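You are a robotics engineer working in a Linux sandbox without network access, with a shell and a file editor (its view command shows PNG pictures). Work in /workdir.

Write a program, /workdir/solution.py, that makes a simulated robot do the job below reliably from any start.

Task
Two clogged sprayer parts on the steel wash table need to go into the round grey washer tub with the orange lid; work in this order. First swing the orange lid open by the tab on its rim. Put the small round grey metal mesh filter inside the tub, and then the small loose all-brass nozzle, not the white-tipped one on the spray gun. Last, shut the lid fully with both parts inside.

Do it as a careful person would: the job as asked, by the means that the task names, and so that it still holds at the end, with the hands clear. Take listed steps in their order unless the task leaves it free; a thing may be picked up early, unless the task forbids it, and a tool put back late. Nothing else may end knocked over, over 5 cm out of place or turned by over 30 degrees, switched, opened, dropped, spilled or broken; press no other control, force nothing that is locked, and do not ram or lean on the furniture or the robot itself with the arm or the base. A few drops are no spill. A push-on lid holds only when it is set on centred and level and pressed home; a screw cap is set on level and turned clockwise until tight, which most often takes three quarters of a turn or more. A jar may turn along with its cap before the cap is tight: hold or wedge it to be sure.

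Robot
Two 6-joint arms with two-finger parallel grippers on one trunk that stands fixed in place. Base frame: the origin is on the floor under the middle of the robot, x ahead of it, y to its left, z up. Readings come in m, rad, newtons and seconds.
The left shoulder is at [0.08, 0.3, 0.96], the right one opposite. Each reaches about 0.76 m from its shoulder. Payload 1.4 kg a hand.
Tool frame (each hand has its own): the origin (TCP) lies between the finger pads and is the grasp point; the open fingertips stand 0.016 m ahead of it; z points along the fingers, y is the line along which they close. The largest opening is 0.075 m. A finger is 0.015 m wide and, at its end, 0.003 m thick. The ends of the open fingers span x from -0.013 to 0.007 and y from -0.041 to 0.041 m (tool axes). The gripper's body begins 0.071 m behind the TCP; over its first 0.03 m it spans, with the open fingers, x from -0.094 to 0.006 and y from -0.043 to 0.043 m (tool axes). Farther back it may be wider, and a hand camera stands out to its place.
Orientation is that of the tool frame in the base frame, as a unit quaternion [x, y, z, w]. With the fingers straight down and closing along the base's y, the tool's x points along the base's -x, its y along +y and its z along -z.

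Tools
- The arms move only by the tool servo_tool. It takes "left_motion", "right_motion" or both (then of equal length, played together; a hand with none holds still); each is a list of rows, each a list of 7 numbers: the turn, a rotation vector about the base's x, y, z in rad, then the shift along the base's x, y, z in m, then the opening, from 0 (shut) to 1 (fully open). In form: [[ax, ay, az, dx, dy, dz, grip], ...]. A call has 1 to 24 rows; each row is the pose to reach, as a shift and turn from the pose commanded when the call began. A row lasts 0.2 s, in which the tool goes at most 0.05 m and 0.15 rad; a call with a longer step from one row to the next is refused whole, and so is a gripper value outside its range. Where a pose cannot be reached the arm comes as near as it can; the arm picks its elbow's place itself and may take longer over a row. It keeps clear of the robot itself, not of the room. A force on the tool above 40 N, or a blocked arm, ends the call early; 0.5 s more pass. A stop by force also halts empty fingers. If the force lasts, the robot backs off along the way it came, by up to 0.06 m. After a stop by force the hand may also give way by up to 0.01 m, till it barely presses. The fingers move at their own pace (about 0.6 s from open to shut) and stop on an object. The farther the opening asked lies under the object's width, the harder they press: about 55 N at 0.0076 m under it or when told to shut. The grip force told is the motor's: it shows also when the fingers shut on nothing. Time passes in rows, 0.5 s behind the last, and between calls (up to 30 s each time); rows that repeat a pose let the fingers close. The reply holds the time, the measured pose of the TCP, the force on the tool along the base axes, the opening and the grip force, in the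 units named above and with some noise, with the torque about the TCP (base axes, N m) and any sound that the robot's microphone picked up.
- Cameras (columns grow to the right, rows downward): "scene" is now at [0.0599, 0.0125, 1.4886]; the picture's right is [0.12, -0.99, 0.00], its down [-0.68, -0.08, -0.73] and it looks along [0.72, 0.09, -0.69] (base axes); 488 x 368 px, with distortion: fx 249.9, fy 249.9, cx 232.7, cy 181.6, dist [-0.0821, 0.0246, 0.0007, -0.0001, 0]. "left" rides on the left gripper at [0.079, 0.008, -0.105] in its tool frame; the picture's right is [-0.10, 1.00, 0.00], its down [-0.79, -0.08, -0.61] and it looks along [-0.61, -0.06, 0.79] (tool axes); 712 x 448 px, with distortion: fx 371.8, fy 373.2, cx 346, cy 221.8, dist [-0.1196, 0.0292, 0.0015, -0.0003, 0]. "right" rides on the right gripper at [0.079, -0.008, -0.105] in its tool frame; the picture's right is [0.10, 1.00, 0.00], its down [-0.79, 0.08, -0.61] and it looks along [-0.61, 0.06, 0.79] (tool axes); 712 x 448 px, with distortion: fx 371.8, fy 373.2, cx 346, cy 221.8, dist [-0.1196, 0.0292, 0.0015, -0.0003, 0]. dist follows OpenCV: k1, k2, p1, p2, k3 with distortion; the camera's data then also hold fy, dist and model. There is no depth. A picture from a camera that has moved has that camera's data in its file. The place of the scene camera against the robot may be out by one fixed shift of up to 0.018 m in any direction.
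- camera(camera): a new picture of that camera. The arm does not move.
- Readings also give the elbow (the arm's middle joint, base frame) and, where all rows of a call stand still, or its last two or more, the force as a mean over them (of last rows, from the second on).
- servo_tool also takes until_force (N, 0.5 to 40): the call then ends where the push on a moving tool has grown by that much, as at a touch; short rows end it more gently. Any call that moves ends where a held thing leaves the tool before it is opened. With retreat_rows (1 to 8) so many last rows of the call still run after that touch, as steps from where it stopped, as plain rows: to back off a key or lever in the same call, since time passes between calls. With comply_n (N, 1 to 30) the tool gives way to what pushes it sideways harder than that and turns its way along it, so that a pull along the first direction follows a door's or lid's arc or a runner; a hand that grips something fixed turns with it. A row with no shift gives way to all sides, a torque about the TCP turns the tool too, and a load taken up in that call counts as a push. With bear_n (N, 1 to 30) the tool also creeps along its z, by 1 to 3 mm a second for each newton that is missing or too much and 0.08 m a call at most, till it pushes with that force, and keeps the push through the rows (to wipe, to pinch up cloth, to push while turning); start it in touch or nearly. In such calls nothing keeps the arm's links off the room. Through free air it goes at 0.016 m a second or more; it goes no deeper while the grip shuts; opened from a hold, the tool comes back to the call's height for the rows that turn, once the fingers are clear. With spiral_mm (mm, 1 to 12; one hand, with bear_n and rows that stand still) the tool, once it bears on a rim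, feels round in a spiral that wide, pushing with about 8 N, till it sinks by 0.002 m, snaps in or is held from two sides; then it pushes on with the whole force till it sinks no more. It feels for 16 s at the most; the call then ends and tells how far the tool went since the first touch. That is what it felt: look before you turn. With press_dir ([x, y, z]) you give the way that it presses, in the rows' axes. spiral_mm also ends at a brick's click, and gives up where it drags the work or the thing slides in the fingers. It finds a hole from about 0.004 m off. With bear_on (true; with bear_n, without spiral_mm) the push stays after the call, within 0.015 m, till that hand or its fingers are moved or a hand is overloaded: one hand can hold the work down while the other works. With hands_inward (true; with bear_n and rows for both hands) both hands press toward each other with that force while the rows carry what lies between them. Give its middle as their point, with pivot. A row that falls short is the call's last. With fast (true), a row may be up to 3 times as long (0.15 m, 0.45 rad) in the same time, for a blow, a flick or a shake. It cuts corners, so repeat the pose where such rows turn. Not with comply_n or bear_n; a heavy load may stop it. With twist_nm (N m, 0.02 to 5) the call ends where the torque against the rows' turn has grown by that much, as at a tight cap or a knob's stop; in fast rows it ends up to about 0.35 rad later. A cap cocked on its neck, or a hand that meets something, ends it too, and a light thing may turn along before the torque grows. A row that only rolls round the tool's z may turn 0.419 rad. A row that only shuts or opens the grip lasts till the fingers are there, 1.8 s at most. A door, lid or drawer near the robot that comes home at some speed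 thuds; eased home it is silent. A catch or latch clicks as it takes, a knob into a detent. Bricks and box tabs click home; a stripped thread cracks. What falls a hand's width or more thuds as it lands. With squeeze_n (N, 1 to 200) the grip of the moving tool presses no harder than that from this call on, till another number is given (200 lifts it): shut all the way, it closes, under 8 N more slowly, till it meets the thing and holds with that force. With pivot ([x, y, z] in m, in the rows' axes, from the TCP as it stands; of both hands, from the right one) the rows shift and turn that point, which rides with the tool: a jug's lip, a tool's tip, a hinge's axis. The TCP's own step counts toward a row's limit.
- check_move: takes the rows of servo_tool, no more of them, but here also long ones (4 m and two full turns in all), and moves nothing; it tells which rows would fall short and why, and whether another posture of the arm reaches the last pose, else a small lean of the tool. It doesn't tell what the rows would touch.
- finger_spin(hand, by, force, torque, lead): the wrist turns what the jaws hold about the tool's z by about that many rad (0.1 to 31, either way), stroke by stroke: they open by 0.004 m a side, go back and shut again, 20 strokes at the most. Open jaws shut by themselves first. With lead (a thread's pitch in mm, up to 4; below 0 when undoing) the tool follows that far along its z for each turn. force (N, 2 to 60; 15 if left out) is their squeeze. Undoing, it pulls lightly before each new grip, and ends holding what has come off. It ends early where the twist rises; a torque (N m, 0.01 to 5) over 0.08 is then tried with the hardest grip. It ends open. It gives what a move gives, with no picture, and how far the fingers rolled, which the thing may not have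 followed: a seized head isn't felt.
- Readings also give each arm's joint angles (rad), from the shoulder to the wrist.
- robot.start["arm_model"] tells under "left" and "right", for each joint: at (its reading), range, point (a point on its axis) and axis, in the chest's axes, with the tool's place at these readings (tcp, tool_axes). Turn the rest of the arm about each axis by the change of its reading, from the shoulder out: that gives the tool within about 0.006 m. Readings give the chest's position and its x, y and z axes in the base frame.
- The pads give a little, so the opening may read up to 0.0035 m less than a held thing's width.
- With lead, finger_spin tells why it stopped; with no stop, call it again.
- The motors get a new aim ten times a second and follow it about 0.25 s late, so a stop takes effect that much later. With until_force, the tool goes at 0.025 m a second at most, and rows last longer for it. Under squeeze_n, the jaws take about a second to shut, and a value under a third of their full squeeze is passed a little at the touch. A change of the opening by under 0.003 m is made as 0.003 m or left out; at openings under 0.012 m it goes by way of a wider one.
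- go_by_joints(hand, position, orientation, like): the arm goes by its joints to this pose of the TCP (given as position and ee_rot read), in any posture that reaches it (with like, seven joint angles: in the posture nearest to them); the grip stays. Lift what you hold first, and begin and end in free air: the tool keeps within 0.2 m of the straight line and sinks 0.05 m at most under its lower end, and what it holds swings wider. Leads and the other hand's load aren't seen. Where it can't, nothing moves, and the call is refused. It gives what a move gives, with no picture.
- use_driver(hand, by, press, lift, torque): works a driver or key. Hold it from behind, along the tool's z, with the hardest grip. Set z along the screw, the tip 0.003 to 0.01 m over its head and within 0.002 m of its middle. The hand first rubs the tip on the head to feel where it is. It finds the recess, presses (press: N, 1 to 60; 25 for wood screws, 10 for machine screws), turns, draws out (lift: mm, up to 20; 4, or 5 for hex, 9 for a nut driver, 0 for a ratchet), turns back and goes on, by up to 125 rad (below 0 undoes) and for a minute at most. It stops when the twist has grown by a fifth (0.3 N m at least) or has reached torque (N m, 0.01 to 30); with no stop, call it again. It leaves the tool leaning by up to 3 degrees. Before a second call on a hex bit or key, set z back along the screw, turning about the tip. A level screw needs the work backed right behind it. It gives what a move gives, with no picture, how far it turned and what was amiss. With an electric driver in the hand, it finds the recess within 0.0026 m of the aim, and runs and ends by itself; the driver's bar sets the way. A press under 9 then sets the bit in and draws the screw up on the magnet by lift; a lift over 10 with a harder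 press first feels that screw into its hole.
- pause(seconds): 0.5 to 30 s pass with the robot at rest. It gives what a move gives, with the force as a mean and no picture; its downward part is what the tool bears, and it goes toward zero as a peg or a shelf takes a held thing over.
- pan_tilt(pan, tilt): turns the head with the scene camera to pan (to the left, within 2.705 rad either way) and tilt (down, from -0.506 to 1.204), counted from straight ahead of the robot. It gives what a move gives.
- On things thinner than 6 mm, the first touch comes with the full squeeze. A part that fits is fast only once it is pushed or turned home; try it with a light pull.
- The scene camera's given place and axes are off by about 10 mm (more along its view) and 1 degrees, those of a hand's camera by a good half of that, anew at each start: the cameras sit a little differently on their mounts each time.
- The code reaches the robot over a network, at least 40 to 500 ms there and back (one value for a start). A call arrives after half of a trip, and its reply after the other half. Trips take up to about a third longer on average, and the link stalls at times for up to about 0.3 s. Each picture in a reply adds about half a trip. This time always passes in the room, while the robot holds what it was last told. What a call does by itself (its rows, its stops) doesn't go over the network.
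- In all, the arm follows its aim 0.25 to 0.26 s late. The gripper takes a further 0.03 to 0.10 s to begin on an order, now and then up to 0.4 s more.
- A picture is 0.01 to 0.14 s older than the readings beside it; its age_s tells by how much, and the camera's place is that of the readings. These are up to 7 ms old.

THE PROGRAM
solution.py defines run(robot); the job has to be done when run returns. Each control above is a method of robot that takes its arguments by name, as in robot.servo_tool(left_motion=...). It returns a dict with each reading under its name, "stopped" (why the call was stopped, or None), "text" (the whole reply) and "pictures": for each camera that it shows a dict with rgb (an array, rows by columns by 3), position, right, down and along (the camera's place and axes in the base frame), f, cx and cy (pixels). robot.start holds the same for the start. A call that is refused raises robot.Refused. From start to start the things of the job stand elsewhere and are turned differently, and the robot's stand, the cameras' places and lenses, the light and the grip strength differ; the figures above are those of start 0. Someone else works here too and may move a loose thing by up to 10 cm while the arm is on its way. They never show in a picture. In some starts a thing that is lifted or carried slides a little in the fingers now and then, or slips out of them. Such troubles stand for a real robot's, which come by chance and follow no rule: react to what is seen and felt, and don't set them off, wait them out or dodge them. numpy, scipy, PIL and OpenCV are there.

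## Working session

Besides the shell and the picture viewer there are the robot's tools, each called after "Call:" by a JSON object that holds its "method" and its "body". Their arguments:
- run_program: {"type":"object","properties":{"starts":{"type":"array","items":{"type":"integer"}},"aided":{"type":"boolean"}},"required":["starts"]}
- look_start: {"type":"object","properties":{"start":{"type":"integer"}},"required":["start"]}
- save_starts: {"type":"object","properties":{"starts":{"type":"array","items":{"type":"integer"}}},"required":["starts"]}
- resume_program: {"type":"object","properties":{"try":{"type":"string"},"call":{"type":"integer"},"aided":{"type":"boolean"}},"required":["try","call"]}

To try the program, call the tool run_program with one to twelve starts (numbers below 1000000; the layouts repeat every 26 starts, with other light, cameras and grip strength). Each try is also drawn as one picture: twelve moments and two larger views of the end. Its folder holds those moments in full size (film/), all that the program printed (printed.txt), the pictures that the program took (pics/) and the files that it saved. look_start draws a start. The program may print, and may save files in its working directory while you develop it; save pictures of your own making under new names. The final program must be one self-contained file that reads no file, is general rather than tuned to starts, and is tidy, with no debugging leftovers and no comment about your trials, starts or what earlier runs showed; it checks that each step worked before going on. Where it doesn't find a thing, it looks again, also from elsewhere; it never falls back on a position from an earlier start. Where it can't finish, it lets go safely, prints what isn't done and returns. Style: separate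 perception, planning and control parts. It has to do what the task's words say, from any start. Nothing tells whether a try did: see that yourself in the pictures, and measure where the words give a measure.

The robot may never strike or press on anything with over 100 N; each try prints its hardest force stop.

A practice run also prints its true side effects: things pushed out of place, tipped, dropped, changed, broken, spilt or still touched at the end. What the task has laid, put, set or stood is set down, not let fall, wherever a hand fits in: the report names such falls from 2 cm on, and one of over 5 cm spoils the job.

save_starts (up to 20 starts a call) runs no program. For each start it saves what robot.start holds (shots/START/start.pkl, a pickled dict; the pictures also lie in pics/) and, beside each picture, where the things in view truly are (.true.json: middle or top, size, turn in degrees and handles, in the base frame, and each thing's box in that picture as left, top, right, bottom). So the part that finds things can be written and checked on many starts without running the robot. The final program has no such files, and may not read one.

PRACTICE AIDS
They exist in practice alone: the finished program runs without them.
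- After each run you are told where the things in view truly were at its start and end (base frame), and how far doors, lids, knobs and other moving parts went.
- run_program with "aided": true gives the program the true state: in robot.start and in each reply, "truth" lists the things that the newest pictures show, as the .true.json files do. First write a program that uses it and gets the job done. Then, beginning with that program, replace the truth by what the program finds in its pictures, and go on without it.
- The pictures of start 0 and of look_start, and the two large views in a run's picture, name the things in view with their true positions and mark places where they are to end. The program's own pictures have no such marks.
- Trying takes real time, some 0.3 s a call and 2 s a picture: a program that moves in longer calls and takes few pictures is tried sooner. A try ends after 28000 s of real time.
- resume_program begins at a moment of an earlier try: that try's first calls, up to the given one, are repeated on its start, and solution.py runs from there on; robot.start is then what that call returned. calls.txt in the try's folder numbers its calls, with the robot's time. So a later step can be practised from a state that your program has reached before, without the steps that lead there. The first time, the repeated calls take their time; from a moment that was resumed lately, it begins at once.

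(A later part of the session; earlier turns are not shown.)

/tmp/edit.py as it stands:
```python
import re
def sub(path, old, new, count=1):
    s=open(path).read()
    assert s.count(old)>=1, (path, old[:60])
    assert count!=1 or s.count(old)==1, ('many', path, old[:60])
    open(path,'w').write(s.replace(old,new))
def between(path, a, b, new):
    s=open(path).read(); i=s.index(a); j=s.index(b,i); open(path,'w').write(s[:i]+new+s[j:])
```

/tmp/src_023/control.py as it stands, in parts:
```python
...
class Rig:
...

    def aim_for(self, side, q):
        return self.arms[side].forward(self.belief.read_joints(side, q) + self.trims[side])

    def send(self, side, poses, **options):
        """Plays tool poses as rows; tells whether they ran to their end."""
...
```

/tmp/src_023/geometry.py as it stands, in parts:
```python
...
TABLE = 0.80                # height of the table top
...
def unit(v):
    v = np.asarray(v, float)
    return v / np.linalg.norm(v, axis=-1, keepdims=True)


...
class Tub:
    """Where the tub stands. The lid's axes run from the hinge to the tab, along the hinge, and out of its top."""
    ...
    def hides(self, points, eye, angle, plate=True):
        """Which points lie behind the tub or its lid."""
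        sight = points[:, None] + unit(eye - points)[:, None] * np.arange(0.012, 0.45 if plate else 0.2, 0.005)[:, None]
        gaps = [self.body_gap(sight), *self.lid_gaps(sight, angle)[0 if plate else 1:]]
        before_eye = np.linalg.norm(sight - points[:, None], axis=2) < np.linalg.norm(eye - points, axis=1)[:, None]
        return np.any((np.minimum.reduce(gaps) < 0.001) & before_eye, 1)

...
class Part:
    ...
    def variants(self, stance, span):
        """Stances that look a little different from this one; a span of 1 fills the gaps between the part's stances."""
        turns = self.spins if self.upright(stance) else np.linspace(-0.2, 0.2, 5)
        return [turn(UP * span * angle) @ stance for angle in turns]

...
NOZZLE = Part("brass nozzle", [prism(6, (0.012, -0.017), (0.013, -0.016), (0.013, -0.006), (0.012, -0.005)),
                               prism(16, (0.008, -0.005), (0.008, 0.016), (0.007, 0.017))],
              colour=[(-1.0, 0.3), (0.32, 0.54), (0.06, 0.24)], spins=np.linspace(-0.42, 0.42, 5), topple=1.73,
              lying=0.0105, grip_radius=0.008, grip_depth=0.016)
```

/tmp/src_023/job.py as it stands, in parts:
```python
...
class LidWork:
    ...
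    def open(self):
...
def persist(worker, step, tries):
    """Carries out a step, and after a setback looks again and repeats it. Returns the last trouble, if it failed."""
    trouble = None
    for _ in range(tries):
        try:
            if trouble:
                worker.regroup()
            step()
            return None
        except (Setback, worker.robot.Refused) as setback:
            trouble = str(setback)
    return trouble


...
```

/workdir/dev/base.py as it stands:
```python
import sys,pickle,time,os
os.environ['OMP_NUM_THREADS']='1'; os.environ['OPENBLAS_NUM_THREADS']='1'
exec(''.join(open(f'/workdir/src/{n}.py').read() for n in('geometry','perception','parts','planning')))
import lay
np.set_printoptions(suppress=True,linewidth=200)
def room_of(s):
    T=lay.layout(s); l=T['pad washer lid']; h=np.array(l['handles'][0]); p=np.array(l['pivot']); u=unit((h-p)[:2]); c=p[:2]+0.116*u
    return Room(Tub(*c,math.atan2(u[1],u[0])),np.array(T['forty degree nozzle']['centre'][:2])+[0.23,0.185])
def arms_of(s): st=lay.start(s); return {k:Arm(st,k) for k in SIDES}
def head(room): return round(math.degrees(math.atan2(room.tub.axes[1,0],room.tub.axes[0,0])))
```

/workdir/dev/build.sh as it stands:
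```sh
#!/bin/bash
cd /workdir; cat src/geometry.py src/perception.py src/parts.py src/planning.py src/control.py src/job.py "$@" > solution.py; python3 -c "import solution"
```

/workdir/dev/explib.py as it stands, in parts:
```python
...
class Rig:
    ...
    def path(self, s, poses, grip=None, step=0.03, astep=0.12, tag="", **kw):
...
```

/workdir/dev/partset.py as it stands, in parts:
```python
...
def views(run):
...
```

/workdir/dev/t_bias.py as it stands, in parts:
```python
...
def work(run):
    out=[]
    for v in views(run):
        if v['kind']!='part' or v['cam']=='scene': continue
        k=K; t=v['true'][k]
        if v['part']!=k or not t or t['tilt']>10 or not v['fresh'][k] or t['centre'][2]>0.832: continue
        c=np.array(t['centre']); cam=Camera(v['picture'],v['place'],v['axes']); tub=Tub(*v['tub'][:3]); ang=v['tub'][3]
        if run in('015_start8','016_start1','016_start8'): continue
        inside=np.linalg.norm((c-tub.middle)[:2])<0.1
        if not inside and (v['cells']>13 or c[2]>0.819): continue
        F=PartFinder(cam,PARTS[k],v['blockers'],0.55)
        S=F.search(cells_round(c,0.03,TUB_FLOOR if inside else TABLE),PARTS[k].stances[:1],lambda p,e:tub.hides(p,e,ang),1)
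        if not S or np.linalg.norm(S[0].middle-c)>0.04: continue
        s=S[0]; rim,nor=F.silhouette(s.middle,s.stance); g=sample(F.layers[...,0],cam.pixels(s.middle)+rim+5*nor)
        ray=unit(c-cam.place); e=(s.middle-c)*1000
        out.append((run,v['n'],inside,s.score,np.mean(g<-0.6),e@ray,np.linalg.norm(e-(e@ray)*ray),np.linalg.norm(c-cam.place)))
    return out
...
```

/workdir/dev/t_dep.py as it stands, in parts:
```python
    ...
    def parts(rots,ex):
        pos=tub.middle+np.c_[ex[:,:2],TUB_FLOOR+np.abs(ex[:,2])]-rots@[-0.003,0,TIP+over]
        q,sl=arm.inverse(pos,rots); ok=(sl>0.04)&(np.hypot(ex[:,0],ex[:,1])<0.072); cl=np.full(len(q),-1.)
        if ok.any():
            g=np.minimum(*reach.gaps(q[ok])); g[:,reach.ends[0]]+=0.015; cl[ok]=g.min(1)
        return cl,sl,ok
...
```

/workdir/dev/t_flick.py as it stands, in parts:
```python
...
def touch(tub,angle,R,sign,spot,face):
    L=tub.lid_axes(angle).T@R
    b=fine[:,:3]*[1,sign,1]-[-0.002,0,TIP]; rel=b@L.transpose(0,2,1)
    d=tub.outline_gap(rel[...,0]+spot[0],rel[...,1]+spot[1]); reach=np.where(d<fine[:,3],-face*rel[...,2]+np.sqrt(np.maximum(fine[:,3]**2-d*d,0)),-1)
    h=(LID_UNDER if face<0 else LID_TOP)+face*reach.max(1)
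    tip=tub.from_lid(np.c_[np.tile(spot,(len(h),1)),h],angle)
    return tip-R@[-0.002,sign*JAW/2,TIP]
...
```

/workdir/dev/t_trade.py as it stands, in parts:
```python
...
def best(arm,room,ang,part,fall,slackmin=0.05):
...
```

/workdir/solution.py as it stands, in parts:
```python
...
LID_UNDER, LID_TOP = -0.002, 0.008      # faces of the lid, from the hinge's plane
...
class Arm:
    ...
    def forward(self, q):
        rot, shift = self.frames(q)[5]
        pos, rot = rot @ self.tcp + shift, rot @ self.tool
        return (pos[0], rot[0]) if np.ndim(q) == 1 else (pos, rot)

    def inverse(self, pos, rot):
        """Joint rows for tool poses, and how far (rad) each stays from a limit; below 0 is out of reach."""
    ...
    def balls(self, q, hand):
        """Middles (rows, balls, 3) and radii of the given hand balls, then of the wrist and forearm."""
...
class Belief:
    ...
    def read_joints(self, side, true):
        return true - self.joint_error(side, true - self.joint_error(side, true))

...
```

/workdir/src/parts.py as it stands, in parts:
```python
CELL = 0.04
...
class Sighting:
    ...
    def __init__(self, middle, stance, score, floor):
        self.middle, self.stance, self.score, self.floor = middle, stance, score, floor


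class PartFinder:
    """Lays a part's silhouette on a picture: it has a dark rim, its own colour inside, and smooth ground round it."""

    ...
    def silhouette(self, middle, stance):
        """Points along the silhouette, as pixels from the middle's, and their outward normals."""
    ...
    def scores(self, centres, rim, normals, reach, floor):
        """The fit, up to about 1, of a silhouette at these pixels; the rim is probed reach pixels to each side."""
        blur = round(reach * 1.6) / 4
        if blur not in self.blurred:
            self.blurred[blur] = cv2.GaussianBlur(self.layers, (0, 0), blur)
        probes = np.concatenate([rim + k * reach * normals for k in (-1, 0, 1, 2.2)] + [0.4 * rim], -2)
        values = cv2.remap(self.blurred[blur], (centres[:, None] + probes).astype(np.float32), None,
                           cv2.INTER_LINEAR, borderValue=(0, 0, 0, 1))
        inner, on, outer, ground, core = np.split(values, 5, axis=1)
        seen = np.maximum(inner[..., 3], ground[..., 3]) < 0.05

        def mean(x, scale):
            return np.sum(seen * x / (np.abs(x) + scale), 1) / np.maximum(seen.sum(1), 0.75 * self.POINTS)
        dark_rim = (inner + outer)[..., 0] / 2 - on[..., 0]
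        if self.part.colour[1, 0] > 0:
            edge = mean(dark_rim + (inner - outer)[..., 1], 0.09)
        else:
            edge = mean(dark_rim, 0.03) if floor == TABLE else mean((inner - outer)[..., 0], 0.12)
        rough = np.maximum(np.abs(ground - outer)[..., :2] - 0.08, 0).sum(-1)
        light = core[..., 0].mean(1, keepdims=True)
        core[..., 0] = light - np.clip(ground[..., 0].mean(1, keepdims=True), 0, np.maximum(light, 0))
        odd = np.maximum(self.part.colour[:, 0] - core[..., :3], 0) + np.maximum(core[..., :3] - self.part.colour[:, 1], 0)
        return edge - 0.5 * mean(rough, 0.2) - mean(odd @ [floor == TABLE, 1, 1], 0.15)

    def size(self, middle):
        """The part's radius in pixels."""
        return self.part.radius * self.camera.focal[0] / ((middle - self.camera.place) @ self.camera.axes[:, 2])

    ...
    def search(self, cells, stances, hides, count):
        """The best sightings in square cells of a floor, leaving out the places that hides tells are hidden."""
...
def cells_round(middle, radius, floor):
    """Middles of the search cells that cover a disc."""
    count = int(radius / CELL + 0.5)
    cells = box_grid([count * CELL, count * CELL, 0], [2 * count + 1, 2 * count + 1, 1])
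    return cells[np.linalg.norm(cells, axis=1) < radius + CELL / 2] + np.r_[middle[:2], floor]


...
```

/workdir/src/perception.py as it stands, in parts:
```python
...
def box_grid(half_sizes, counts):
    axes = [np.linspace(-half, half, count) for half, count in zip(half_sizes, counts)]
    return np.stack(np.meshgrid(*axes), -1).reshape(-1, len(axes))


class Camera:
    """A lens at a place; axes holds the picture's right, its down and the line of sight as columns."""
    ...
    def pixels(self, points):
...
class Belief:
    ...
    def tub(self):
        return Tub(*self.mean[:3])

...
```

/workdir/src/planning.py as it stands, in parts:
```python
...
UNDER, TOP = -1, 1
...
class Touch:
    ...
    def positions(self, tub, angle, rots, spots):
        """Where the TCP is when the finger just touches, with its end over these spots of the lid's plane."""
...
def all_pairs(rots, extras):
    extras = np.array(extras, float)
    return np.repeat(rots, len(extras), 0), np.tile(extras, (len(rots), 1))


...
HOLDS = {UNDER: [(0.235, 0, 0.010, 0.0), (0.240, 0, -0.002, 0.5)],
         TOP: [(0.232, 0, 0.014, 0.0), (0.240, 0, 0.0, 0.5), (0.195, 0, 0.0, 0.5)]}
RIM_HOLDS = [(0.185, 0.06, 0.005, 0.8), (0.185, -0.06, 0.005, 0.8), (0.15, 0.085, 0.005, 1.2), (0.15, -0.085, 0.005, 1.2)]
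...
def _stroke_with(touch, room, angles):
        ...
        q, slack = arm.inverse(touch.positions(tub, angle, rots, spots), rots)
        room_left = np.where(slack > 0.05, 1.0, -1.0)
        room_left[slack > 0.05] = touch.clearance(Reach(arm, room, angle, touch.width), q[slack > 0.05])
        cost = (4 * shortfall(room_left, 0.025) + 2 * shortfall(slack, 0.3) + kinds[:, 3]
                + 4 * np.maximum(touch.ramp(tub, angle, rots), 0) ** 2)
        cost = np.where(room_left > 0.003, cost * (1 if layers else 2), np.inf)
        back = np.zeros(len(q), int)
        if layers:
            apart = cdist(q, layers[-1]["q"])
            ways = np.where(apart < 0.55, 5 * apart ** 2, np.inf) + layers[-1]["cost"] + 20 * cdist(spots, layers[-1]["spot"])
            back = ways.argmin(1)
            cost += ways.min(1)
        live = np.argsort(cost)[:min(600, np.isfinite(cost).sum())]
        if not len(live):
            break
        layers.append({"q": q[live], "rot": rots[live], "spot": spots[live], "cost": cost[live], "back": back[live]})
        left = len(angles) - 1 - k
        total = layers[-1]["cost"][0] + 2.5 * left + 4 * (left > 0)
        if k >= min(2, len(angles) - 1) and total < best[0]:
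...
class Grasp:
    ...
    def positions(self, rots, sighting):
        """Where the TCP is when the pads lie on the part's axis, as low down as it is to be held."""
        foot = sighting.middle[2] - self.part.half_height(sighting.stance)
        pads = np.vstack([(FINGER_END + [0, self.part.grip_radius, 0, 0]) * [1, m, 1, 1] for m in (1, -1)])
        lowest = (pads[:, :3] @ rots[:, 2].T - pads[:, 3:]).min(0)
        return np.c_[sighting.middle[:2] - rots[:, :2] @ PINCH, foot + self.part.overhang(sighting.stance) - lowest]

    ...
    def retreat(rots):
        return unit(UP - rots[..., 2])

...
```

```bash
cd /workdir && try() { cp /tmp/parts_a.py src/parts.py; python3 - "$@" <<'E'
import sys; sys.path.insert(0,'dev')
from edit import *
for a,b in zip(sys.argv[1::2],sys.argv[2::2]): sub('src/parts.py',a,b)
E
echo "== $2 $4"; python3 dev/t_bias.py b; cp /tmp/parts_a.py src/parts.py; }
OLD="edge = mean(dark_rim + (inner - outer)[..., 1], 0.09)"
try "return edge - 0.5 * mean(rough, 0.2)" "return edge - 0.5 * (reach > 0.1 * np.abs(rim).max()) * mean(rough, 0.2)"
try "return edge - 0.5 * mean(rough, 0.2)" "return edge - 0.5 * (reach > 0.1 * np.abs(rim).max()) * mean(rough, 0.2)" "$OLD" "edge = mean(dark_rim * (outer[..., 0] > -0.6) + (inner - outer)[..., 1], 0.09)"
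try "rough = np.maximum(np.abs(ground - outer)[..., :2] - 0.08, 0).sum(-1)" "rough = np.maximum(np.abs(ground - outer)[..., :2] * np.exp(np.minimum(ground[..., :1], 0)) - 0.08, 0).sum(-1)" "$OLD" "edge = mean(dark_rim * (outer[..., 0] > -0.6) + (inner - outer)[..., 1], 0.09)"

```

```text
== return edge - 0.5 * (reach > 0.1 * np.abs(rim).max()) * mean(rough, 0.2) 
light   near n  19 score 0.77 (min 0.66) along   1.9 +- 5.5 (-9..9) across 7.4
light   far  n  50 score 0.79 (min 0.72) along  -1.6 +- 4.4 (-10..7) across 7.8
mixed   near n   4 score 0.81 (min 0.77) along   2.5 +- 1.8 (-0..4) across 7.1
mixed   far  n   7 score 0.78 (min 0.72) along  -1.2 +- 3.8 (-7..4) across 5.1
dark    near n   9 score 0.72 (min 0.58) along  -6.8 +- 9.4 (-32..0) across 5.7
dark    far  n  12 score 0.69 (min 0.55) along  -9.7 +- 8.9 (-37..2) across 5.1
in tub  far  n  44 score 0.68 (min 0.04) along  -0.4 +- 12.6 (-18..36) across 8.3
== return edge - 0.5 * (reach > 0.1 * np.abs(rim).max()) * mean(rough, 0.2) edge = mean(dark_rim * (outer[..., 0] > -0.6) + (inner - outer)[..., 1], 0.09)
light   near n  19 score 0.77 (min 0.66) along   1.8 +- 5.5 (-9..9) across 7.4
light   far  n  50 score 0.79 (min 0.72) along  -1.7 +- 4.3 (-10..7) across 7.8
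mixed   near n   4 score 0.80 (min 0.76) along   1.9 +- 1.6 (-0..4) across 7.1
mixed   far  n   7 score 0.76 (min 0.71) along  -1.3 +- 3.7 (-8..4) across 5.1
dark    near n   9 score 0.69 (min 0.55) along  -5.5 +- 8.7 (-29..2) across 5.7
dark    far  n  10 score 0.69 (min 0.53) along -10.7 +- 11.3 (-35..2) across 5.6
in tub  far  n  43 score 0.68 (min 0.04) along  -0.2 +- 11.3 (-18..34) across 8.2
== rough = np.maximum(np.abs(ground - outer)[..., :2] * np.exp(np.minimum(ground[..., :1], 0)) - 0.08, 0).sum(-1) edge = mean(dark_rim * (outer[..., 0] > -0.6) + (inner - outer)[..., 1], 0.09)
light   near n  19 score 0.70 (min 0.58) along   0.1 +- 5.4 (-10..8) across 7.3
light   far  n  50 score 0.73 (min 0.65) along  -3.1 +- 4.3 (-11..6) across 7.7
mixed   near n   4 score 0.74 (min 0.67) along  -0.2 +- 2.0 (-3..2) across 7.0
mixed   far  n   7 score 0.72 (min 0.68) along  -2.7 +- 3.5 (-9..2) across 5.0
dark    near n   9 score 0.67 (min 0.57) along  -5.9 +- 9.3 (-31..2) across 5.7
dark    far  n   9 score 0.68 (min 0.53) along  -9.6 +- 10.1 (-37..1) across 5.4
in tub  far  n  43 score 0.68 (min 0.04) along   0.3 +- 11.5 (-17..37) across 8.1
```

```bash
cd /workdir && cat > dev/t_lay.py <<'E'
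import sys; sys.path.insert(0,'/workdir/dev')
from partset import *
rows=[]
for a in sys.argv[1:]:
    run,n=a.split(':'); v=next(v for v in views(run) if v['n']==int(n)); t=v['true']['b']; c=np.array(t['centre'])
    cam=Camera(v['picture'],v['place'],v['axes']); tub=Tub(*v['tub'][:3]); F=PartFinder(cam,NOZZLE,v['blockers'],0.55)
    s=F.search(cells_round(c,0.03,TABLE),NOZZLE.stances[:1],lambda p,e:tub.hides(p,e,v['tub'][3]),1)[0]
    px=cam.pixels(s.middle); rim,_=F.silhouette(s.middle,s.stance); h=60; x,y=int(px[0]),int(px[1]); z=3
    L=cv2.GaussianBlur(F.layers,(0,0),0.8)
    ims=[v['picture']['rgb'][...,::-1]]+[cv2.cvtColor(np.clip(k,0,255).astype(np.uint8),cv2.COLOR_GRAY2BGR) for k in (L[...,0]*100+190,L[...,1]*400+40)]
    out=[]
    for k,im in enumerate(ims+ims[2:]):
        im=cv2.resize(np.pad(im,((h,h),(h,h),(0,0)))[y:y+2*h,x:x+2*h],None,fx=z,fy=z)
        if k==3:
            for p in rim: cv2.circle(im,tuple(int(u) for u in (p+px%1+h+0.5)*z),1,(0,255,0),-1)
        out.append(im)
    rows.append(np.hstack(out))
cv2.imwrite('/workdir/pics/m.png',np.vstack(rows))
E
python3 dev/t_lay.py 019_start19:133 023_start38:148 020_start27:161
```

```text
(no output)
```

View /workdir/pics/m.png

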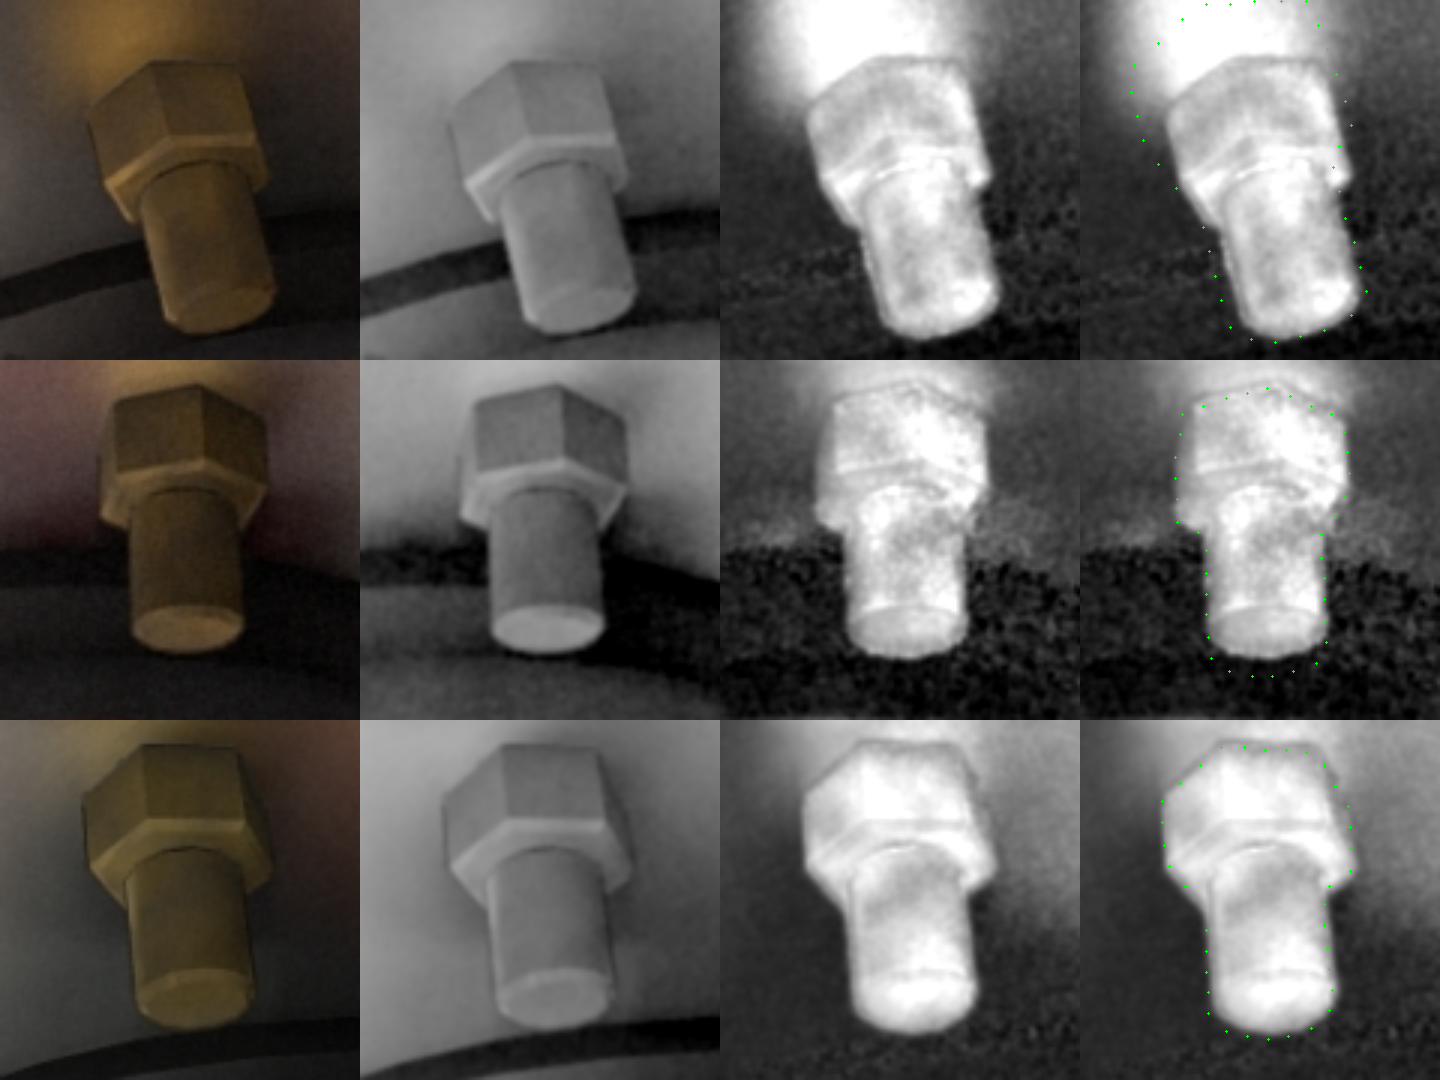

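```bash
cd /workdir && cat > dev/t_curve.py <<'E'
import sys; sys.path.insert(0,'/workdir/dev')
from partset import *
for a in sys.argv[1:]:
    run,n=a.split(':'); v=next(v for v in views(run) if v['n']==int(n)); t=v['true']['b']; c=np.array(t['centre'])
    cam=Camera(v['picture'],v['place'],v['axes']); tub=Tub(*v['tub'][:3]); F=PartFinder(cam,NOZZLE,v['blockers'],0.55)
    S=F.search(cells_round(c,0.06,TABLE),NOZZLE.stances[:1],lambda p,e:tub.hides(p,e,v['tub'][3]),3); s=S[0]
    d0=np.linalg.norm(c-cam.place); ray=unit(s.middle-cam.place); print(a,'found %.0f score %.2f'%((np.linalg.norm(s.middle-cam.place)-d0)*1000,s.score))
    for reach in (0.15,0.08,0.045):
        row=[]
        for e in np.arange(-0.036,0.017,0.004):
            m=cam.place+ray*(d0+e); size=F.size(m); best=-9
            for st in NOZZLE.variants(np.eye(3),1.0):
                rim,nor=F.silhouette(m,st); best=max(best,F.scores(cam.pixels(m)+box_grid([12,12],[35,35]),rim-0.6*nor,nor,max(1.3,reach*size),TABLE).max())
            row.append(best)
        print('  ',reach,np.round(np.array(row)*100).astype(int))
print('        ',np.arange(-36,17,4))
E
python3 dev/t_curve.py 019_start19:133 023_start38:148 020_start27:161 020_start19:148 020_start28:135
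```

```text
019_start19:133 found -11 score 0.62
   0.15 [68 66 64 60 55 58 64 66 63 54 46 43 43 43]
   0.08 [56 55 56 57 57 57 62 59 51 45 37 41 43 39]
   0.045 [43 44 46 49 53 46 43 43 47 39 31 34 39 34]
023_start38:148 found -16 score 0.58
   0.15 [52 50 53 56 66 70 71 66 59 55 50 43 37 39]
   0.08 [43 46 50 54 55 54 57 49 42 42 41 40 43 39]
   0.045 [33 37 42 44 46 37 41 37 41 38 38 38 38 35]
020_start27:161 found -0 score 0.69
   0.15 [54 55 55 51 48 56 67 70 70 72 72 69 65 62]
   0.08 [36 38 39 39 41 46 54 57 67 66 61 58 53 50]
   0.045 [28 30 30 27 33 38 42 44 46 47 47 46 44 43]
020_start19:148 found -11 score 0.64
   0.15 [68 66 63 58 56 63 67 68 65 56 46 47 47 45]
   0.08 [55 55 55 57 54 58 65 59 50 45 41 43 42 39]
   0.045 [40 45 45 50 50 55 45 47 46 39 35 37 36 35]
020_start28:135 found -9 score 0.67
   0.15 [63 61 58 58 62 69 73 73 72 69 65 59 56 53]
   0.08 [53 52 50 54 56 57 65 64 56 56 55 53 50 48]
   0.045 [39 38 36 47 48 50 50 46 50 52 51 49 45 45]
         [-36 -32 -28 -24 -20 -16 -12  -8  -4   0   4   8  12  16]
```

```bash
cd /workdir && try() { cp /tmp/parts_a.py src/parts.py; python3 - "$@" <<'E'
import sys; sys.path.insert(0,'dev')
from edit import *
for a,b in zip(sys.argv[1::2],sys.argv[2::2]): sub('src/parts.py',a,b)
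E
echo "== $2 $4"; python3 dev/t_curve.py 019_start19:133 023_start38:148 020_start27:161  020_start28:135 | grep -v 0.045; python3 dev/t_bias.py b; cp /tmp/parts_a.py src/parts.py; }
sed -i 's/cells_round(c,0.03,TUB_FLOOR if inside else TABLE),PARTS\[k\].stances\[:1\],lambda p,e:tub.hides(p,e,ang),1)/cells_round(c,0.04,TUB_FLOOR if inside else TABLE),PARTS[k].stances[:1],lambda p,e:tub.hides(p,e,ang),3)/' dev/t_bias.py
OLD="edge = mean(dark_rim + (inner - outer)[..., 1], 0.09)"
try "$OLD" "edge = mean(dark_rim + (inner - outer)[..., 1], 0.09) "
try "$OLD" "edge = mean(np.where(inner[..., 0] - outer[..., 0] > 0.1, 0.3 * (inner - outer)[..., 0], dark_rim) + (inner - outer)[..., 1], 0.09)"
try "$OLD" "edge = mean(np.maximum(np.minimum(inner, outer)[..., 0] - on[..., 0], 0) + 0.3 * np.abs(inner - outer)[..., 0] + (inner - outer)[..., 1], 0.13)"

```

```text
== edge = mean(dark_rim + (inner - outer)[..., 1], 0.09)  
019_start19:133 found -11 score 0.62
   0.15 [68 66 64 60 55 58 64 66 63 54 46 43 43 43]
   0.08 [56 55 56 57 57 57 62 59 51 45 37 41 43 39]
023_start38:148 found -16 score 0.58
   0.15 [52 50 53 56 66 70 71 66 59 55 50 43 37 39]
   0.08 [43 46 50 54 55 54 57 49 42 42 41 40 43 39]
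020_start27:161 found -0 score 0.69
   0.15 [54 55 55 51 48 56 67 70 70 72 72 69 65 62]
   0.08 [36 38 39 39 41 46 54 57 67 66 61 58 53 50]
020_start28:135 found -9 score 0.67
   0.15 [63 61 58 58 62 69 73 73 72 69 65 59 56 53]
   0.08 [53 52 50 54 56 57 65 64 56 56 55 53 50 48]
         [-36 -32 -28 -24 -20 -16 -12  -8  -4   0   4   8  12  16]
light   near n  19 score 0.69 (min 0.57) along  -0.1 +- 5.5 (-11..7) across 7.3
light   far  n  50 score 0.72 (min 0.64) along  -3.5 +- 4.3 (-11..6) across 7.7
mixed   near n   4 score 0.71 (min 0.66) along  -0.5 +- 2.5 (-4..2) across 7.0
mixed   far  n   7 score 0.70 (min 0.64) along  -3.1 +- 3.6 (-9..1) across 5.1
dark    near n   9 score 0.68 (min 0.62) along  -5.2 +- 3.4 (-11..-0) across 5.3
dark    far  n  13 score 0.65 (min 0.58) along  -9.5 +- 3.5 (-16..-1) across 4.6
in tub  far  n  45 score 0.62 (min -0.00) along  -2.7 +- 13.8 (-21..35) across 8.7
== edge = mean(np.where(inner[..., 0] - outer[..., 0] > 0.1, 0.3 * (inner - outer)[..., 0], dark_rim) + (inner - outer)[..., 1], 0.09) 
019_start19:133 found -9 score 0.70
   0.15 [68 66 64 61 58 60 67 70 70 67 62 59 57 56]
   0.08 [57 55 56 57 56 58 66 70 62 54 48 46 44 43]
023_start38:148 found -10 score 0.69
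   0.15 [55 56 55 56 66 73 75 74 73 70 64 61 59 55]
   0.08 [45 48 51 54 55 60 67 67 59 55 51 48 47 43]
020_start27:161 found -0 score 0.71
   0.15 [55 56 56 53 50 57 67 70 70 72 73 72 70 68]
   0.08 [39 42 41 41 43 47 54 57 67 69 66 64 61 56]
020_start28:135 found -7 score 0.72
   0.15 [64 62 60 58 63 70 74 75 75 74 72 70 67 63]
   0.08 [53 53 50 54 57 58 67 70 67 63 60 57 54 51]
         [-36 -32 -28 -24 -20 -16 -12  -8  -4   0   4   8  12  16]
light   near n  19 score 0.69 (min 0.58) along  -0.2 +- 5.5 (-10..7) across 7.3
light   far  n  50 score 0.72 (min 0.66) along  -3.5 +- 4.3 (-12..6) across 7.7
mixed   near n   4 score 0.72 (min 0.66) along   0.2 +- 1.7 (-2..2) across 6.9
mixed   far  n   7 score 0.71 (min 0.66) along  -2.9 +- 3.4 (-8..2) across 5.1
dark    near n   9 score 0.71 (min 0.69) along  -4.5 +- 3.0 (-9..-0) across 5.3
dark    far  n  13 score 0.70 (min 0.67) along  -8.0 +- 2.6 (-12..-1) across 4.8
in tub  far  n  45 score 0.62 (min -0.00) along  -2.0 +- 12.7 (-18..37) across 8.6
== edge = mean(np.maximum(np.minimum(inner, outer)[..., 0] - on[..., 0], 0) + 0.3 * np.abs(inner - outer)[..., 0] + (inner - outer)[..., 1], 0.13) 
019_start19:133 found -21 score 0.55
   0.15 [64 63 63 62 60 58 59 62 63 60 58 56 54 52]
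   0.08 [51 53 53 55 57 55 60 62 57 49 45 45 45 44]
023_start38:148 found -13 score 0.67
   0.15 [60 64 67 70 71 71 70 69 67 63 61 58 55 51]
   0.08 [46 50 55 60 62 64 64 60 54 51 47 44 45 44]
020_start27:161 found -1 score 0.64
   0.15 [52 53 53 55 57 60 62 63 63 66 66 66 63 63]
   0.08 [38 40 41 43 46 51 52 53 61 62 59 57 56 51]
020_start28:135 found -7 score 0.64
   0.15 [60 59 57 55 59 63 67 69 69 68 66 65 63 60]
   0.08 [48 49 47 50 53 54 60 63 59 58 56 54 52 50]
         [-36 -32 -28 -24 -20 -16 -12  -8  -4   0   4   8  12  16]
light   near n  19 score 0.65 (min 0.55) along  -3.3 +- 5.6 (-13..4) across 7.2
light   far  n  50 score 0.68 (min 0.57) along  -7.1 +- 5.0 (-26..4) across 7.5
mixed   near n   4 score 0.69 (min 0.66) along  -2.3 +- 1.7 (-4..1) across 6.8
mixed   far  n   7 score 0.65 (min 0.58) along  -6.1 +- 2.5 (-9..-1) across 5.1
dark    near n   9 score 0.62 (min 0.55) along  -7.7 +- 6.7 (-21..-1) across 5.3
dark    far  n  13 score 0.63 (min 0.60) along  -7.9 +- 3.7 (-13..-1) across 4.8
in tub  far  n  44 score 0.60 (min -0.00) along  -2.7 +- 13.0 (-18..37) across 8.7
```

```bash
cd /workdir && cat dev/t_parts.py && (time python3 dev/t_parts.py 11 > /tmp/tp_before.txt 2>&1); cat /tmp/tp_before.txt | tail -30
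```

```text
import sys; sys.path.insert(0,'/workdir/dev')
from partset import *
from multiprocessing import Pool
def work(run):
    out=[]
    for i,v in enumerate(views(run)):
        if v['kind']=='lid' and i%3: continue
        cam=Camera(v['picture'],v['place'],v['axes']); tub=Tub(*v['tub'][:3]); ang=v['tub'][3]; cells=Odds(tub,v['edge']).cells
        for k,part in PARTS.items():
            if v['cam']=='scene' and k!=v['part']: continue
            t=v['true'][k]; F=PartFinder(cam,part,v['blockers'],2.0 if v['cam']=='scene' else 0.55); t0=time.process_time()
            S=[s for s in F.search(cells,part.stances[:1],lambda p,e:tub.hides(p,e,ang),8 if v['cam']=='scene' else 3) if s.middle[0]>v['edge']]
            c=np.array(t['centre']) if t else np.array([9,9,9.]); px=cam.pixels(c)
            near=lambda s:np.linalg.norm(s.middle-c)<0.035 or (t and np.linalg.norm(cam.pixels(s.middle)-px)<2.5*abs(F.size(c)))
            hit=next((s for s in S if near(s)),None); false=next((s for s in S if not near(s)),None)
            vis=bool(t and run not in('015_start8','016_start1','016_start8') and v['fresh'][k] and c[2]<0.835 and t['tilt']<10 and F.shows(c[None])[0] and not tub.screens(c,cam.place[None],ang)[0] and not tub.hides(c[None],cam.place,ang)[0] and np.linalg.norm(c-cam.place)<(0.45 if v['cam']!='scene' else 9))
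            out.append(dict(run=run,n=v['n'],cam=v['cam'],kind=v['kind'],k=k,vis=vis,hit=hit and hit.score,err=hit and hit.middle-c,hitat=hit and (hit.middle,hit.stance),false=false and false.score,falseat=false and (false.middle,false.stance),true=c,
               tub=np.linalg.norm((c-tub.middle)[:2])<0.1,rank=hit and S.index(hit),t=time.process_time()-t0,dist=np.linalg.norm(c-cam.place)))
    return out
if __name__=='__main__':
    with Pool(2) as p: R=sum(p.map(work,RUNS[int(sys.argv[1]) if len(sys.argv)>1 else 0:],1),[])
    pickle.dump(R,open('/tmp/parts.pkl','wb'))
    for k in 'mb':
        for name,sel in (('table',lambda r:r['cam']!='scene' and not r['tub']),('tub',lambda r:r['cam']!='scene' and r['tub']),('scene',lambda r:r['cam']=='scene')):
            A=[r for r in R if r['k']==k and sel(r) and r['vis']]
            if A: print(k,name,len(A),'true',np.percentile([r['hit'] or 0 for r in A],[0,2,5,10,25,50]).round(2),'first',sum(r['rank']==0 for r in A),'dz',np.round([f([r['err'][2] for r in A if r['hit'] and r['hit']>0.4 and (r['dist']<0.2 or name!='table')] or [0])*1000 for f in(np.mean,np.std)],1))
        A=[r['false'] or 0 for r in R if r['k']==k and r['cam']!='scene']; print(k,'false',len(A),np.percentile(A,[50,90,95,98,99,100]).round(2),'t %.2f'%np.mean([r['t'] for r in R if r['k']==k]))
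Still running in the background as job /tmp/bash_jobs.1000/ec97e0b24660 (pid 7846).
```

```bash
cd /workdir && cat /tmp/tp_before.txt; python3 - <<'E'
import sys; sys.path.insert(0,'dev')
from edit import *
sub('src/parts.py',"""        dark_rim = (inner + outer)[..., 0] / 2 - on[..., 0]
        if self.part.colour[1, 0] > 0:
            edge = mean(dark_rim + (inner - outer)[..., 1], 0.09)
        else:
            edge = mean(dark_rim, 0.03) if floor == TABLE else mean((inner - outer)[..., 0], 0.12)
""","""        dark_rim = (inner + outer)[..., 0] / 2 - on[..., 0]
        brighter, yellower = (inner - outer)[..., 0], (inner - outer)[..., 1]
        if self.part.colour[1, 0] > 0:
            edge = mean(yellower + np.where(brighter > 0.1, 0.3 * brighter, dark_rim), 0.09)
        else:
            edge = mean(dark_rim, 0.03) if floor == TABLE else mean(brighter, 0.12)
""")
E
sed -i 's/        for k,part in PARTS.items():/        for k,part in PARTS.items():\n            if len(sys.argv)>2 and k!=sys.argv[2]: continue/; s/    for k in .mb.:/    for k in (sys.argv[2] if len(sys.argv)>2 else "mb"):/' dev/t_parts.py; time python3 dev/t_parts.py 11 b
```

```text
m table 186 true [0.37 0.51 0.63 0.66 0.72 0.75] first 186 dz [3.8 4.8]
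m tub 122 true [0.24 0.41 0.48 0.54 0.63 0.69] first 122 dz [-3.7  6. ]
m scene 30 true [0.   0.21 0.38 0.41 0.48 0.54] first 24 dz [0. 0.]
m false 766 [0.21 0.29 0.32 0.37 0.38 0.55] t 0.81
b table 150 true [0.57 0.61 0.63 0.64 0.68 0.71] first 150 dz [2.  1.6]
b tub 29 true [0.27 0.3  0.4  0.57 0.68 0.75] first 29 dz [10.2  3.8]
b scene 26 true [0.7  0.71 0.71 0.71 0.73 0.73] first 26 dz [0. 0.]
b false 766 [0.   0.13 0.18 0.25 0.28 0.43] t 0.98
b table 150 true [0.58 0.63 0.64 0.66 0.69 0.72] first 150 dz [1.7 1.6]
b tub 29 true [0.3  0.35 0.45 0.59 0.68 0.75] first 29 dz [8.3 3.5]
b scene 26 true [0.71 0.71 0.71 0.71 0.73 0.73] first 26 dz [0. 0.]
b false 766 [0.   0.14 0.19 0.27 0.3  0.47] t 1.07
real	7m33.531s
user	14m49.627s
sys	0m5.183s
```

```bash
cd /workdir && cat dev/t_carry.py; python3 dev/t_carry.py 023 2>&1 | tail -30
```

```text
import sys; sys.path.insert(0,'/workdir/dev')
from partset import *
for run in RUNS[int(sys.argv[1]):]:
    L=pickle.load(open(f'/workdir/runs/{run}/log.pkl','rb')); edge=views(run)[0]['edge']; out=[]
    for i,e in enumerate(L):
        if e['name']=='held':
            s=e['side']; p=[f['reply'][s+'_position'] for f in L[:i] if 'n' in f and s+'_position' in f['reply']][-1]; P=[]
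            for f in L[i:]:
                if f.get('name')=='lid': break
                if 'n' in f and s+'_motion' in f['kw']: P+=[np.add(p,r[3:6]) for r in f['kw'][s+'_motion']]; p=f['reply'][s+'_position']
            P=np.array(P); out.append('%s rows %2d top %.2f edge %+.2f (%d off)'%(e['part'][0],len(P),P[:,2].max(),P[:,0].min()-edge,(P[:,0]<edge).sum()))
    print(run,' | '.join(out))
019_start19 m rows 11 top 0.97 edge +0.10 (0 off) | b rows 26 top 1.16 edge -0.09 (14 off)
019_start23 m rows 11 top 1.04 edge +0.02 (0 off) | b rows 23 top 1.18 edge -0.02 (3 off)
019_start24 m rows 28 top 1.36 edge +0.02 (0 off) | b rows  7 top 1.01 edge +0.15 (0 off)
019_start25 
019_start30 m rows 21 top 1.10 edge -0.02 (3 off) | b rows  8 top 0.96 edge +0.18 (0 off)
019_start34 m rows 15 top 0.97 edge +0.12 (0 off) | b rows  7 top 1.08 edge +0.05 (0 off)
020_start19 m rows 14 top 1.00 edge +0.09 (0 off) | b rows 34 top 1.26 edge -0.00 (1 off)
020_start24 m rows 31 top 1.23 edge +0.02 (0 off) | b rows  9 top 0.97 edge +0.14 (0 off)
020_start25 m rows 17 top 1.05 edge +0.13 (0 off) | b rows 10 top 0.97 edge +0.07 (0 off)
020_start27 m rows 16 top 1.02 edge +0.10 (0 off) | b rows 39 top 1.24 edge +0.04 (0 off)
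020_start28 m rows 18 top 0.99 edge +0.04 (0 off) | b rows 32 top 1.25 edge +0.08 (0 off)
020_start29 m rows 29 top 1.24 edge +0.01 (0 off) | b rows  7 top 0.99 edge +0.03 (0 off)
020_start31 m rows 29 top 1.22 edge +0.04 (0 off) | b rows  8 top 0.99 edge +0.07 (0 off)
020_start32 m rows 22 top 0.97 edge +0.04 (0 off) | b rows 11 top 0.97 edge +0.05 (0 off)
023_start19 m rows 16 top 0.96 edge +0.12 (0 off) | b rows 31 top 1.05 edge -0.11 (19 off)
023_start33 m rows 12 top 0.98 edge +0.03 (0 off) | b rows 26 top 1.15 edge +0.01 (0 off)
023_start35 m rows 13 top 1.00 edge +0.01 (0 off) | b rows 26 top 1.30 edge +0.11 (0 off)
023_start36 m rows 25 top 1.14 edge -0.01 (2 off) | b rows  7 top 1.00 edge +0.12 (0 off)
023_start37 m rows 11 top 1.09 edge +0.03 (0 off) | b rows  8 top 1.00 edge +0.08 (0 off)
023_start38 m rows 39 top 1.17 edge -0.02 (9 off) | b rows 12 top 1.00 edge +0.06 (0 off)
023_start39 m rows 13 top 0.99 edge +0.04 (0 off) | b rows 19 top 1.01 edge -0.06 (8 off)
023_start40 m rows 12 top 1.09 edge -0.00 (1 off) | b rows  7 top 0.98 edge +0.05 (0 off)
023_start41 m rows 14 top 0.99 edge +0.04 (0 off) | b rows  9 top 0.99 edge +0.04 (0 off)
023_start42 m rows 16 top 1.07 edge +0.08 (0 off) | b rows 27 top 1.22 edge -0.05 (6 off)
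```

```bash
cd /workdir && dev/build.sh && awk 'length>120{print FILENAME": "FNR": "length}' src/*.py | wc -l; awk 'length>120{print FILENAME": "FNR": "$0}' src/*.py; python3 -m pyflakes solution.py 2>&1 | head; grep -n "open(\|pickle\|truth\|print(" solution.py
```

```text
10
src/control.py: 46:             self.clicks += sum(line.startswith("heard") and "click" in line for line in self.reading["text"].split("\n"))
src/job.py: 412:             if found and found[0].score > self.LIKELY and all(np.linalg.norm(found[0].middle - like) > CELL for like in likes):
src/parts.py: 30:         self.layers = np.dstack([colours - (np.median(greys, 0) if len(greys) else [4.2, 0, 0]), covered]).astype(np.float32)
src/parts.py: 68:         odd = np.maximum(self.part.colour[:, 0] - core[..., :3], 0) + np.maximum(core[..., :3] - self.part.colour[:, 1], 0)
src/parts.py: 91:         return [s for k, s in enumerate(best) if all(np.linalg.norm(s.middle - o.middle) > 0.025 for o in best[:k])][:count]
src/planning.py: 174:         height = np.where(beside < balls[:, 3], bulge, 0).max(1) * self.face + (LID_TOP if self.face == TOP else LID_UNDER)
src/planning.py: 321: RIM_HOLDS = [(0.185, 0.06, 0.005, 0.8), (0.185, -0.06, 0.005, 0.8), (0.15, 0.085, 0.005, 1.2), (0.15, -0.085, 0.005, 1.2)]
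src/planning.py: 343:         rots, kinds = all_pairs(rots[keep], HOLDS[touch.face] + (RIM_HOLDS if touch.face == TOP and angle > 1.2 else []))
src/planning.py: 354:             ways = np.where(apart < 0.55, 5 * apart ** 2, np.inf) + layers[-1]["cost"] + 20 * cdist(spots, layers[-1]["spot"])
src/planning.py: 395:         return self.arm.inverse(self.positions(self.rot[None], sighting)[0] + lift * self.retreat(self.rot), self.rot)[0]
python3.13: No module named pyflakes
1701:    def open(self):
1923:                self.lid.open()
2059:            print("Not done: %s (%s)." % ("; ".join(name for name, _, _ in steps[done:]), trouble))
2061:    print("Done: both parts are in the tub and the lid is shut.")
```

```bash
cd /workdir && grep -H "SETBACK" runs/01[6-9]*/notes.txt runs/02*/notes.txt | sed 's/runs\///; s/\/notes.txt//' | awk '{k=$1; $1="";$2="";$3=""; c[k" "$0]++} END{for(i in c) print i, c[i]}' | sed 's/:[0-9]*//' | sort | uniq -c | cut -c1-120 | head -60
```

```text
      8 016_start1    mesh filter is not where it was 1
      1 016_start1    mesh filter wasn't found 1
      1 016_start11    the lid was in the way of the mesh filter 1
      1 016_start12    lid was in the way of the mesh filter 1
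      1 016_start2    lid was in the way of the brass nozzle 1
      1 016_start2    the mesh filter is not where it was 1
      9 016_start8    mesh filter is not where it was 1
      2 016_start9    brass nozzle wasn't found 1
      1 017_start14    the lid was in the way of the mesh filter 1
      1 017_start15    brass nozzle is not where it was 1
      1 017_start16    the mesh filter is not where it was 1
      1 017_start8    lid was in the way of the brass nozzle 1
      1 017_start9    the mesh filter is not where it was 1
      3 018_start19    tub's hinge block is out of reach 1
      1 018_start20    the mesh filter is not where it was 1
      1 018_start22    the mesh filter is not where it was 1
      1 018_start7    the mesh filter is not where it was 1
      1 019_start19    brass nozzle is not where it was 1
      1 019_start19    brass nozzle slid out of the fingers 1
      1 019_start24    lid is not where it was 1
      3 019_start24    mesh filter is not where it was 1
      1 019_start24    the mesh filter is not where it was 4
      6 019_start25    mesh filter is not where it was 1
      1 019_start25    the mesh filter is not where it was 3
      1 019_start30    brass nozzle slid out of the fingers 1
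      1 019_start34    lid was in the way of the brass nozzle 1
      1 019_start34    the mesh filter is not where it was 1
      8 020_start19    brass nozzle wasn't found 1
      1 020_start19    left arm was stopped: stopped in row 18 (left hand): the held thing left the tool; the commanded 
      1 020_start25    brass nozzle is not where it was 1
      1 020_start27    mesh filter is not where it was 1
      1 023_start37    the lid was in the way of the mesh filter 1
      1 023_start37    the mesh filter is not where it was 1
      1 023_start38    brass nozzle slid out of the fingers 1
      1 023_start40    the lid was in the way of the mesh filter 1
      1 023_start41    the mesh filter is not where it was 1
```

```bash
cd /workdir && python3 - <<'E'
import sys; sys.path.insert(0,'dev')
from edit import *
sub('src/control.py',"""            self.clicks += sum(line.startswith("heard") and "click" in line for line in self.reading["text"].split("\\n"))
""","""            heard = [line for line in self.reading["text"].split("\\n") if line.startswith("heard")]
            self.clicks += sum("click" in line for line in heard)
""")
sub('src/job.py',"""            if found and found[0].score > self.LIKELY and all(np.linalg.norm(found[0].middle - like) > CELL for like in likes):
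                likes.append(found[0].middle)
""","""            if found and found[0].score > self.LIKELY and found[0].apart_from(likes, CELL):
                likes.append(found[0])
""")
sub('src/parts.py',"""        self.middle, self.stance, self.score, self.floor = middle, stance, score, floor
""","""        self.middle, self.stance, self.score, self.floor = middle, stance, score, floor

    def apart_from(self, others, distance):
        return all(np.linalg.norm(self.middle - other.middle) > distance for other in others)
""")
sub('src/parts.py',"""        return [s for k, s in enumerate(best) if all(np.linalg.norm(s.middle - o.middle) > 0.025 for o in best[:k])][:count]
""","""        return [sighting for k, sighting in enumerate(best) if sighting.apart_from(best[:k], 0.025)][:count]
""")
sub('src/parts.py',"""        self.layers = np.dstack([colours - (np.median(greys, 0) if len(greys) else [4.2, 0, 0]), covered]).astype(np.float32)
""","""        steel = np.median(greys, 0) if len(greys) else [4.2, 0, 0]
        self.layers = np.dstack([colours - steel, covered]).astype(np.float32)
""")
sub('src/parts.py',"""        odd = np.maximum(self.part.colour[:, 0] - core[..., :3], 0) + np.maximum(core[..., :3] - self.part.colour[:, 1], 0)
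""","""        odd = np.abs(core[..., :3] - np.clip(core[..., :3], *self.part.colour.T))
""")
sub('src/planning.py',"""        height = np.where(beside < balls[:, 3], bulge, 0).max(1) * self.face + (LID_TOP if self.face == TOP else LID_UNDER)
""","""        level = LID_TOP if self.face == TOP else LID_UNDER
        height = level + self.face * np.where(beside < balls[:, 3], bulge, 0).max(1)
""")
sub('src/planning.py',"""RIM_HOLDS = [(0.185, 0.06, 0.005, 0.8), (0.185, -0.06, 0.005, 0.8), (0.15, 0.085, 0.005, 1.2), (0.15, -0.085, 0.005, 1.2)]
""","""RIM_HOLDS = [(0.185, 0.06, 0.005, 0.8), (0.185, -0.06, 0.005, 0.8),
             (0.15, 0.085, 0.005, 1.2), (0.15, -0.085, 0.005, 1.2)]
""")
sub('src/planning.py',"""        rots, kinds = all_pairs(rots[keep], HOLDS[touch.face] + (RIM_HOLDS if touch.face == TOP and angle > 1.2 else []))
""","""        holds = HOLDS[touch.face] + (RIM_HOLDS if touch.face == TOP and angle > 1.2 else [])
        rots, kinds = all_pairs(rots[keep], holds)
""")
sub('src/planning.py',"""            apart = cdist(q, layers[-1]["q"])
            ways = np.where(apart < 0.55, 5 * apart ** 2, np.inf) + layers[-1]["cost"] + 20 * cdist(spots, layers[-1]["spot"])
""","""            apart, slide = cdist(q, layers[-1]["q"]), cdist(spots, layers[-1]["spot"])
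            ways = np.where(apart < 0.55, 5 * apart ** 2, np.inf) + layers[-1]["cost"] + 20 * slide
""")
sub('src/planning.py',"""        return self.arm.inverse(self.positions(self.rot[None], sighting)[0] + lift * self.retreat(self.rot), self.rot)[0]
""","""        pos = self.positions(self.rot[None], sighting)[0]
        return self.arm.inverse(pos + lift * self.retreat(self.rot), self.rot)[0]
""")
sub('src/job.py',"except (Setback, worker.robot.Refused) as setback:","except (Setback, worker.robot.Refused, np.linalg.LinAlgError) as setback:")
E
dev/build.sh && awk 'length>120{print FILENAME": "FNR": "$0}' src/*.py; python3 - <<'E'
import ast,re
s=open('/workdir/solution.py').read(); t=ast.parse(s)
names=[n.name for n in ast.walk(t) if isinstance(n,(ast.FunctionDef,ast.ClassDef))]
names+=[x.id for n in t.body if isinstance(n,ast.Assign) for x in ast.walk(n.targets[0]) if isinstance(x,ast.Name)]
names+=[a.asname or a.name for n in t.body if isinstance(n,(ast.Import,ast.ImportFrom)) for a in n.names]
names+=list({n.attr for n in ast.walk(t) if isinstance(n,ast.Attribute) and isinstance(n.ctx,ast.Store)})
print([n for n in set(names) if len(re.findall(r'\b'+n+r'\b',s))<2])
E
python3 dev/t_bias.py b
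```

```text
['aim_for']
light   near n  19 score 0.69 (min 0.58) along  -0.2 +- 5.5 (-10..7) across 7.3
light   far  n  50 score 0.72 (min 0.66) along  -3.5 +- 4.3 (-12..6) across 7.7
mixed   near n   4 score 0.72 (min 0.66) along   0.2 +- 1.7 (-2..2) across 6.9
mixed   far  n   7 score 0.71 (min 0.66) along  -2.9 +- 3.4 (-8..2) across 5.1
dark    near n   9 score 0.71 (min 0.69) along  -4.5 +- 3.0 (-9..-0) across 5.3
dark    far  n  13 score 0.70 (min 0.67) along  -8.0 +- 2.6 (-12..-1) across 4.8
in tub  far  n  45 score 0.62 (min -0.00) along  -2.0 +- 12.7 (-18..37) across 8.6
```

```bash
cd /workdir && grep -n aim_for dev/*.py | head -3; python3 - <<'E'
import sys; sys.path.insert(0,'dev')
from edit import *
sub('src/control.py',"""    def aim_for(self, side, q):
        return self.arms[side].forward(self.belief.read_joints(side, q) + self.trims[side])

""","")
E
dev/build.sh && cp solution.py /tmp/solution_024.py && cp -r src /tmp/src_024
```

```text
(no output)
```

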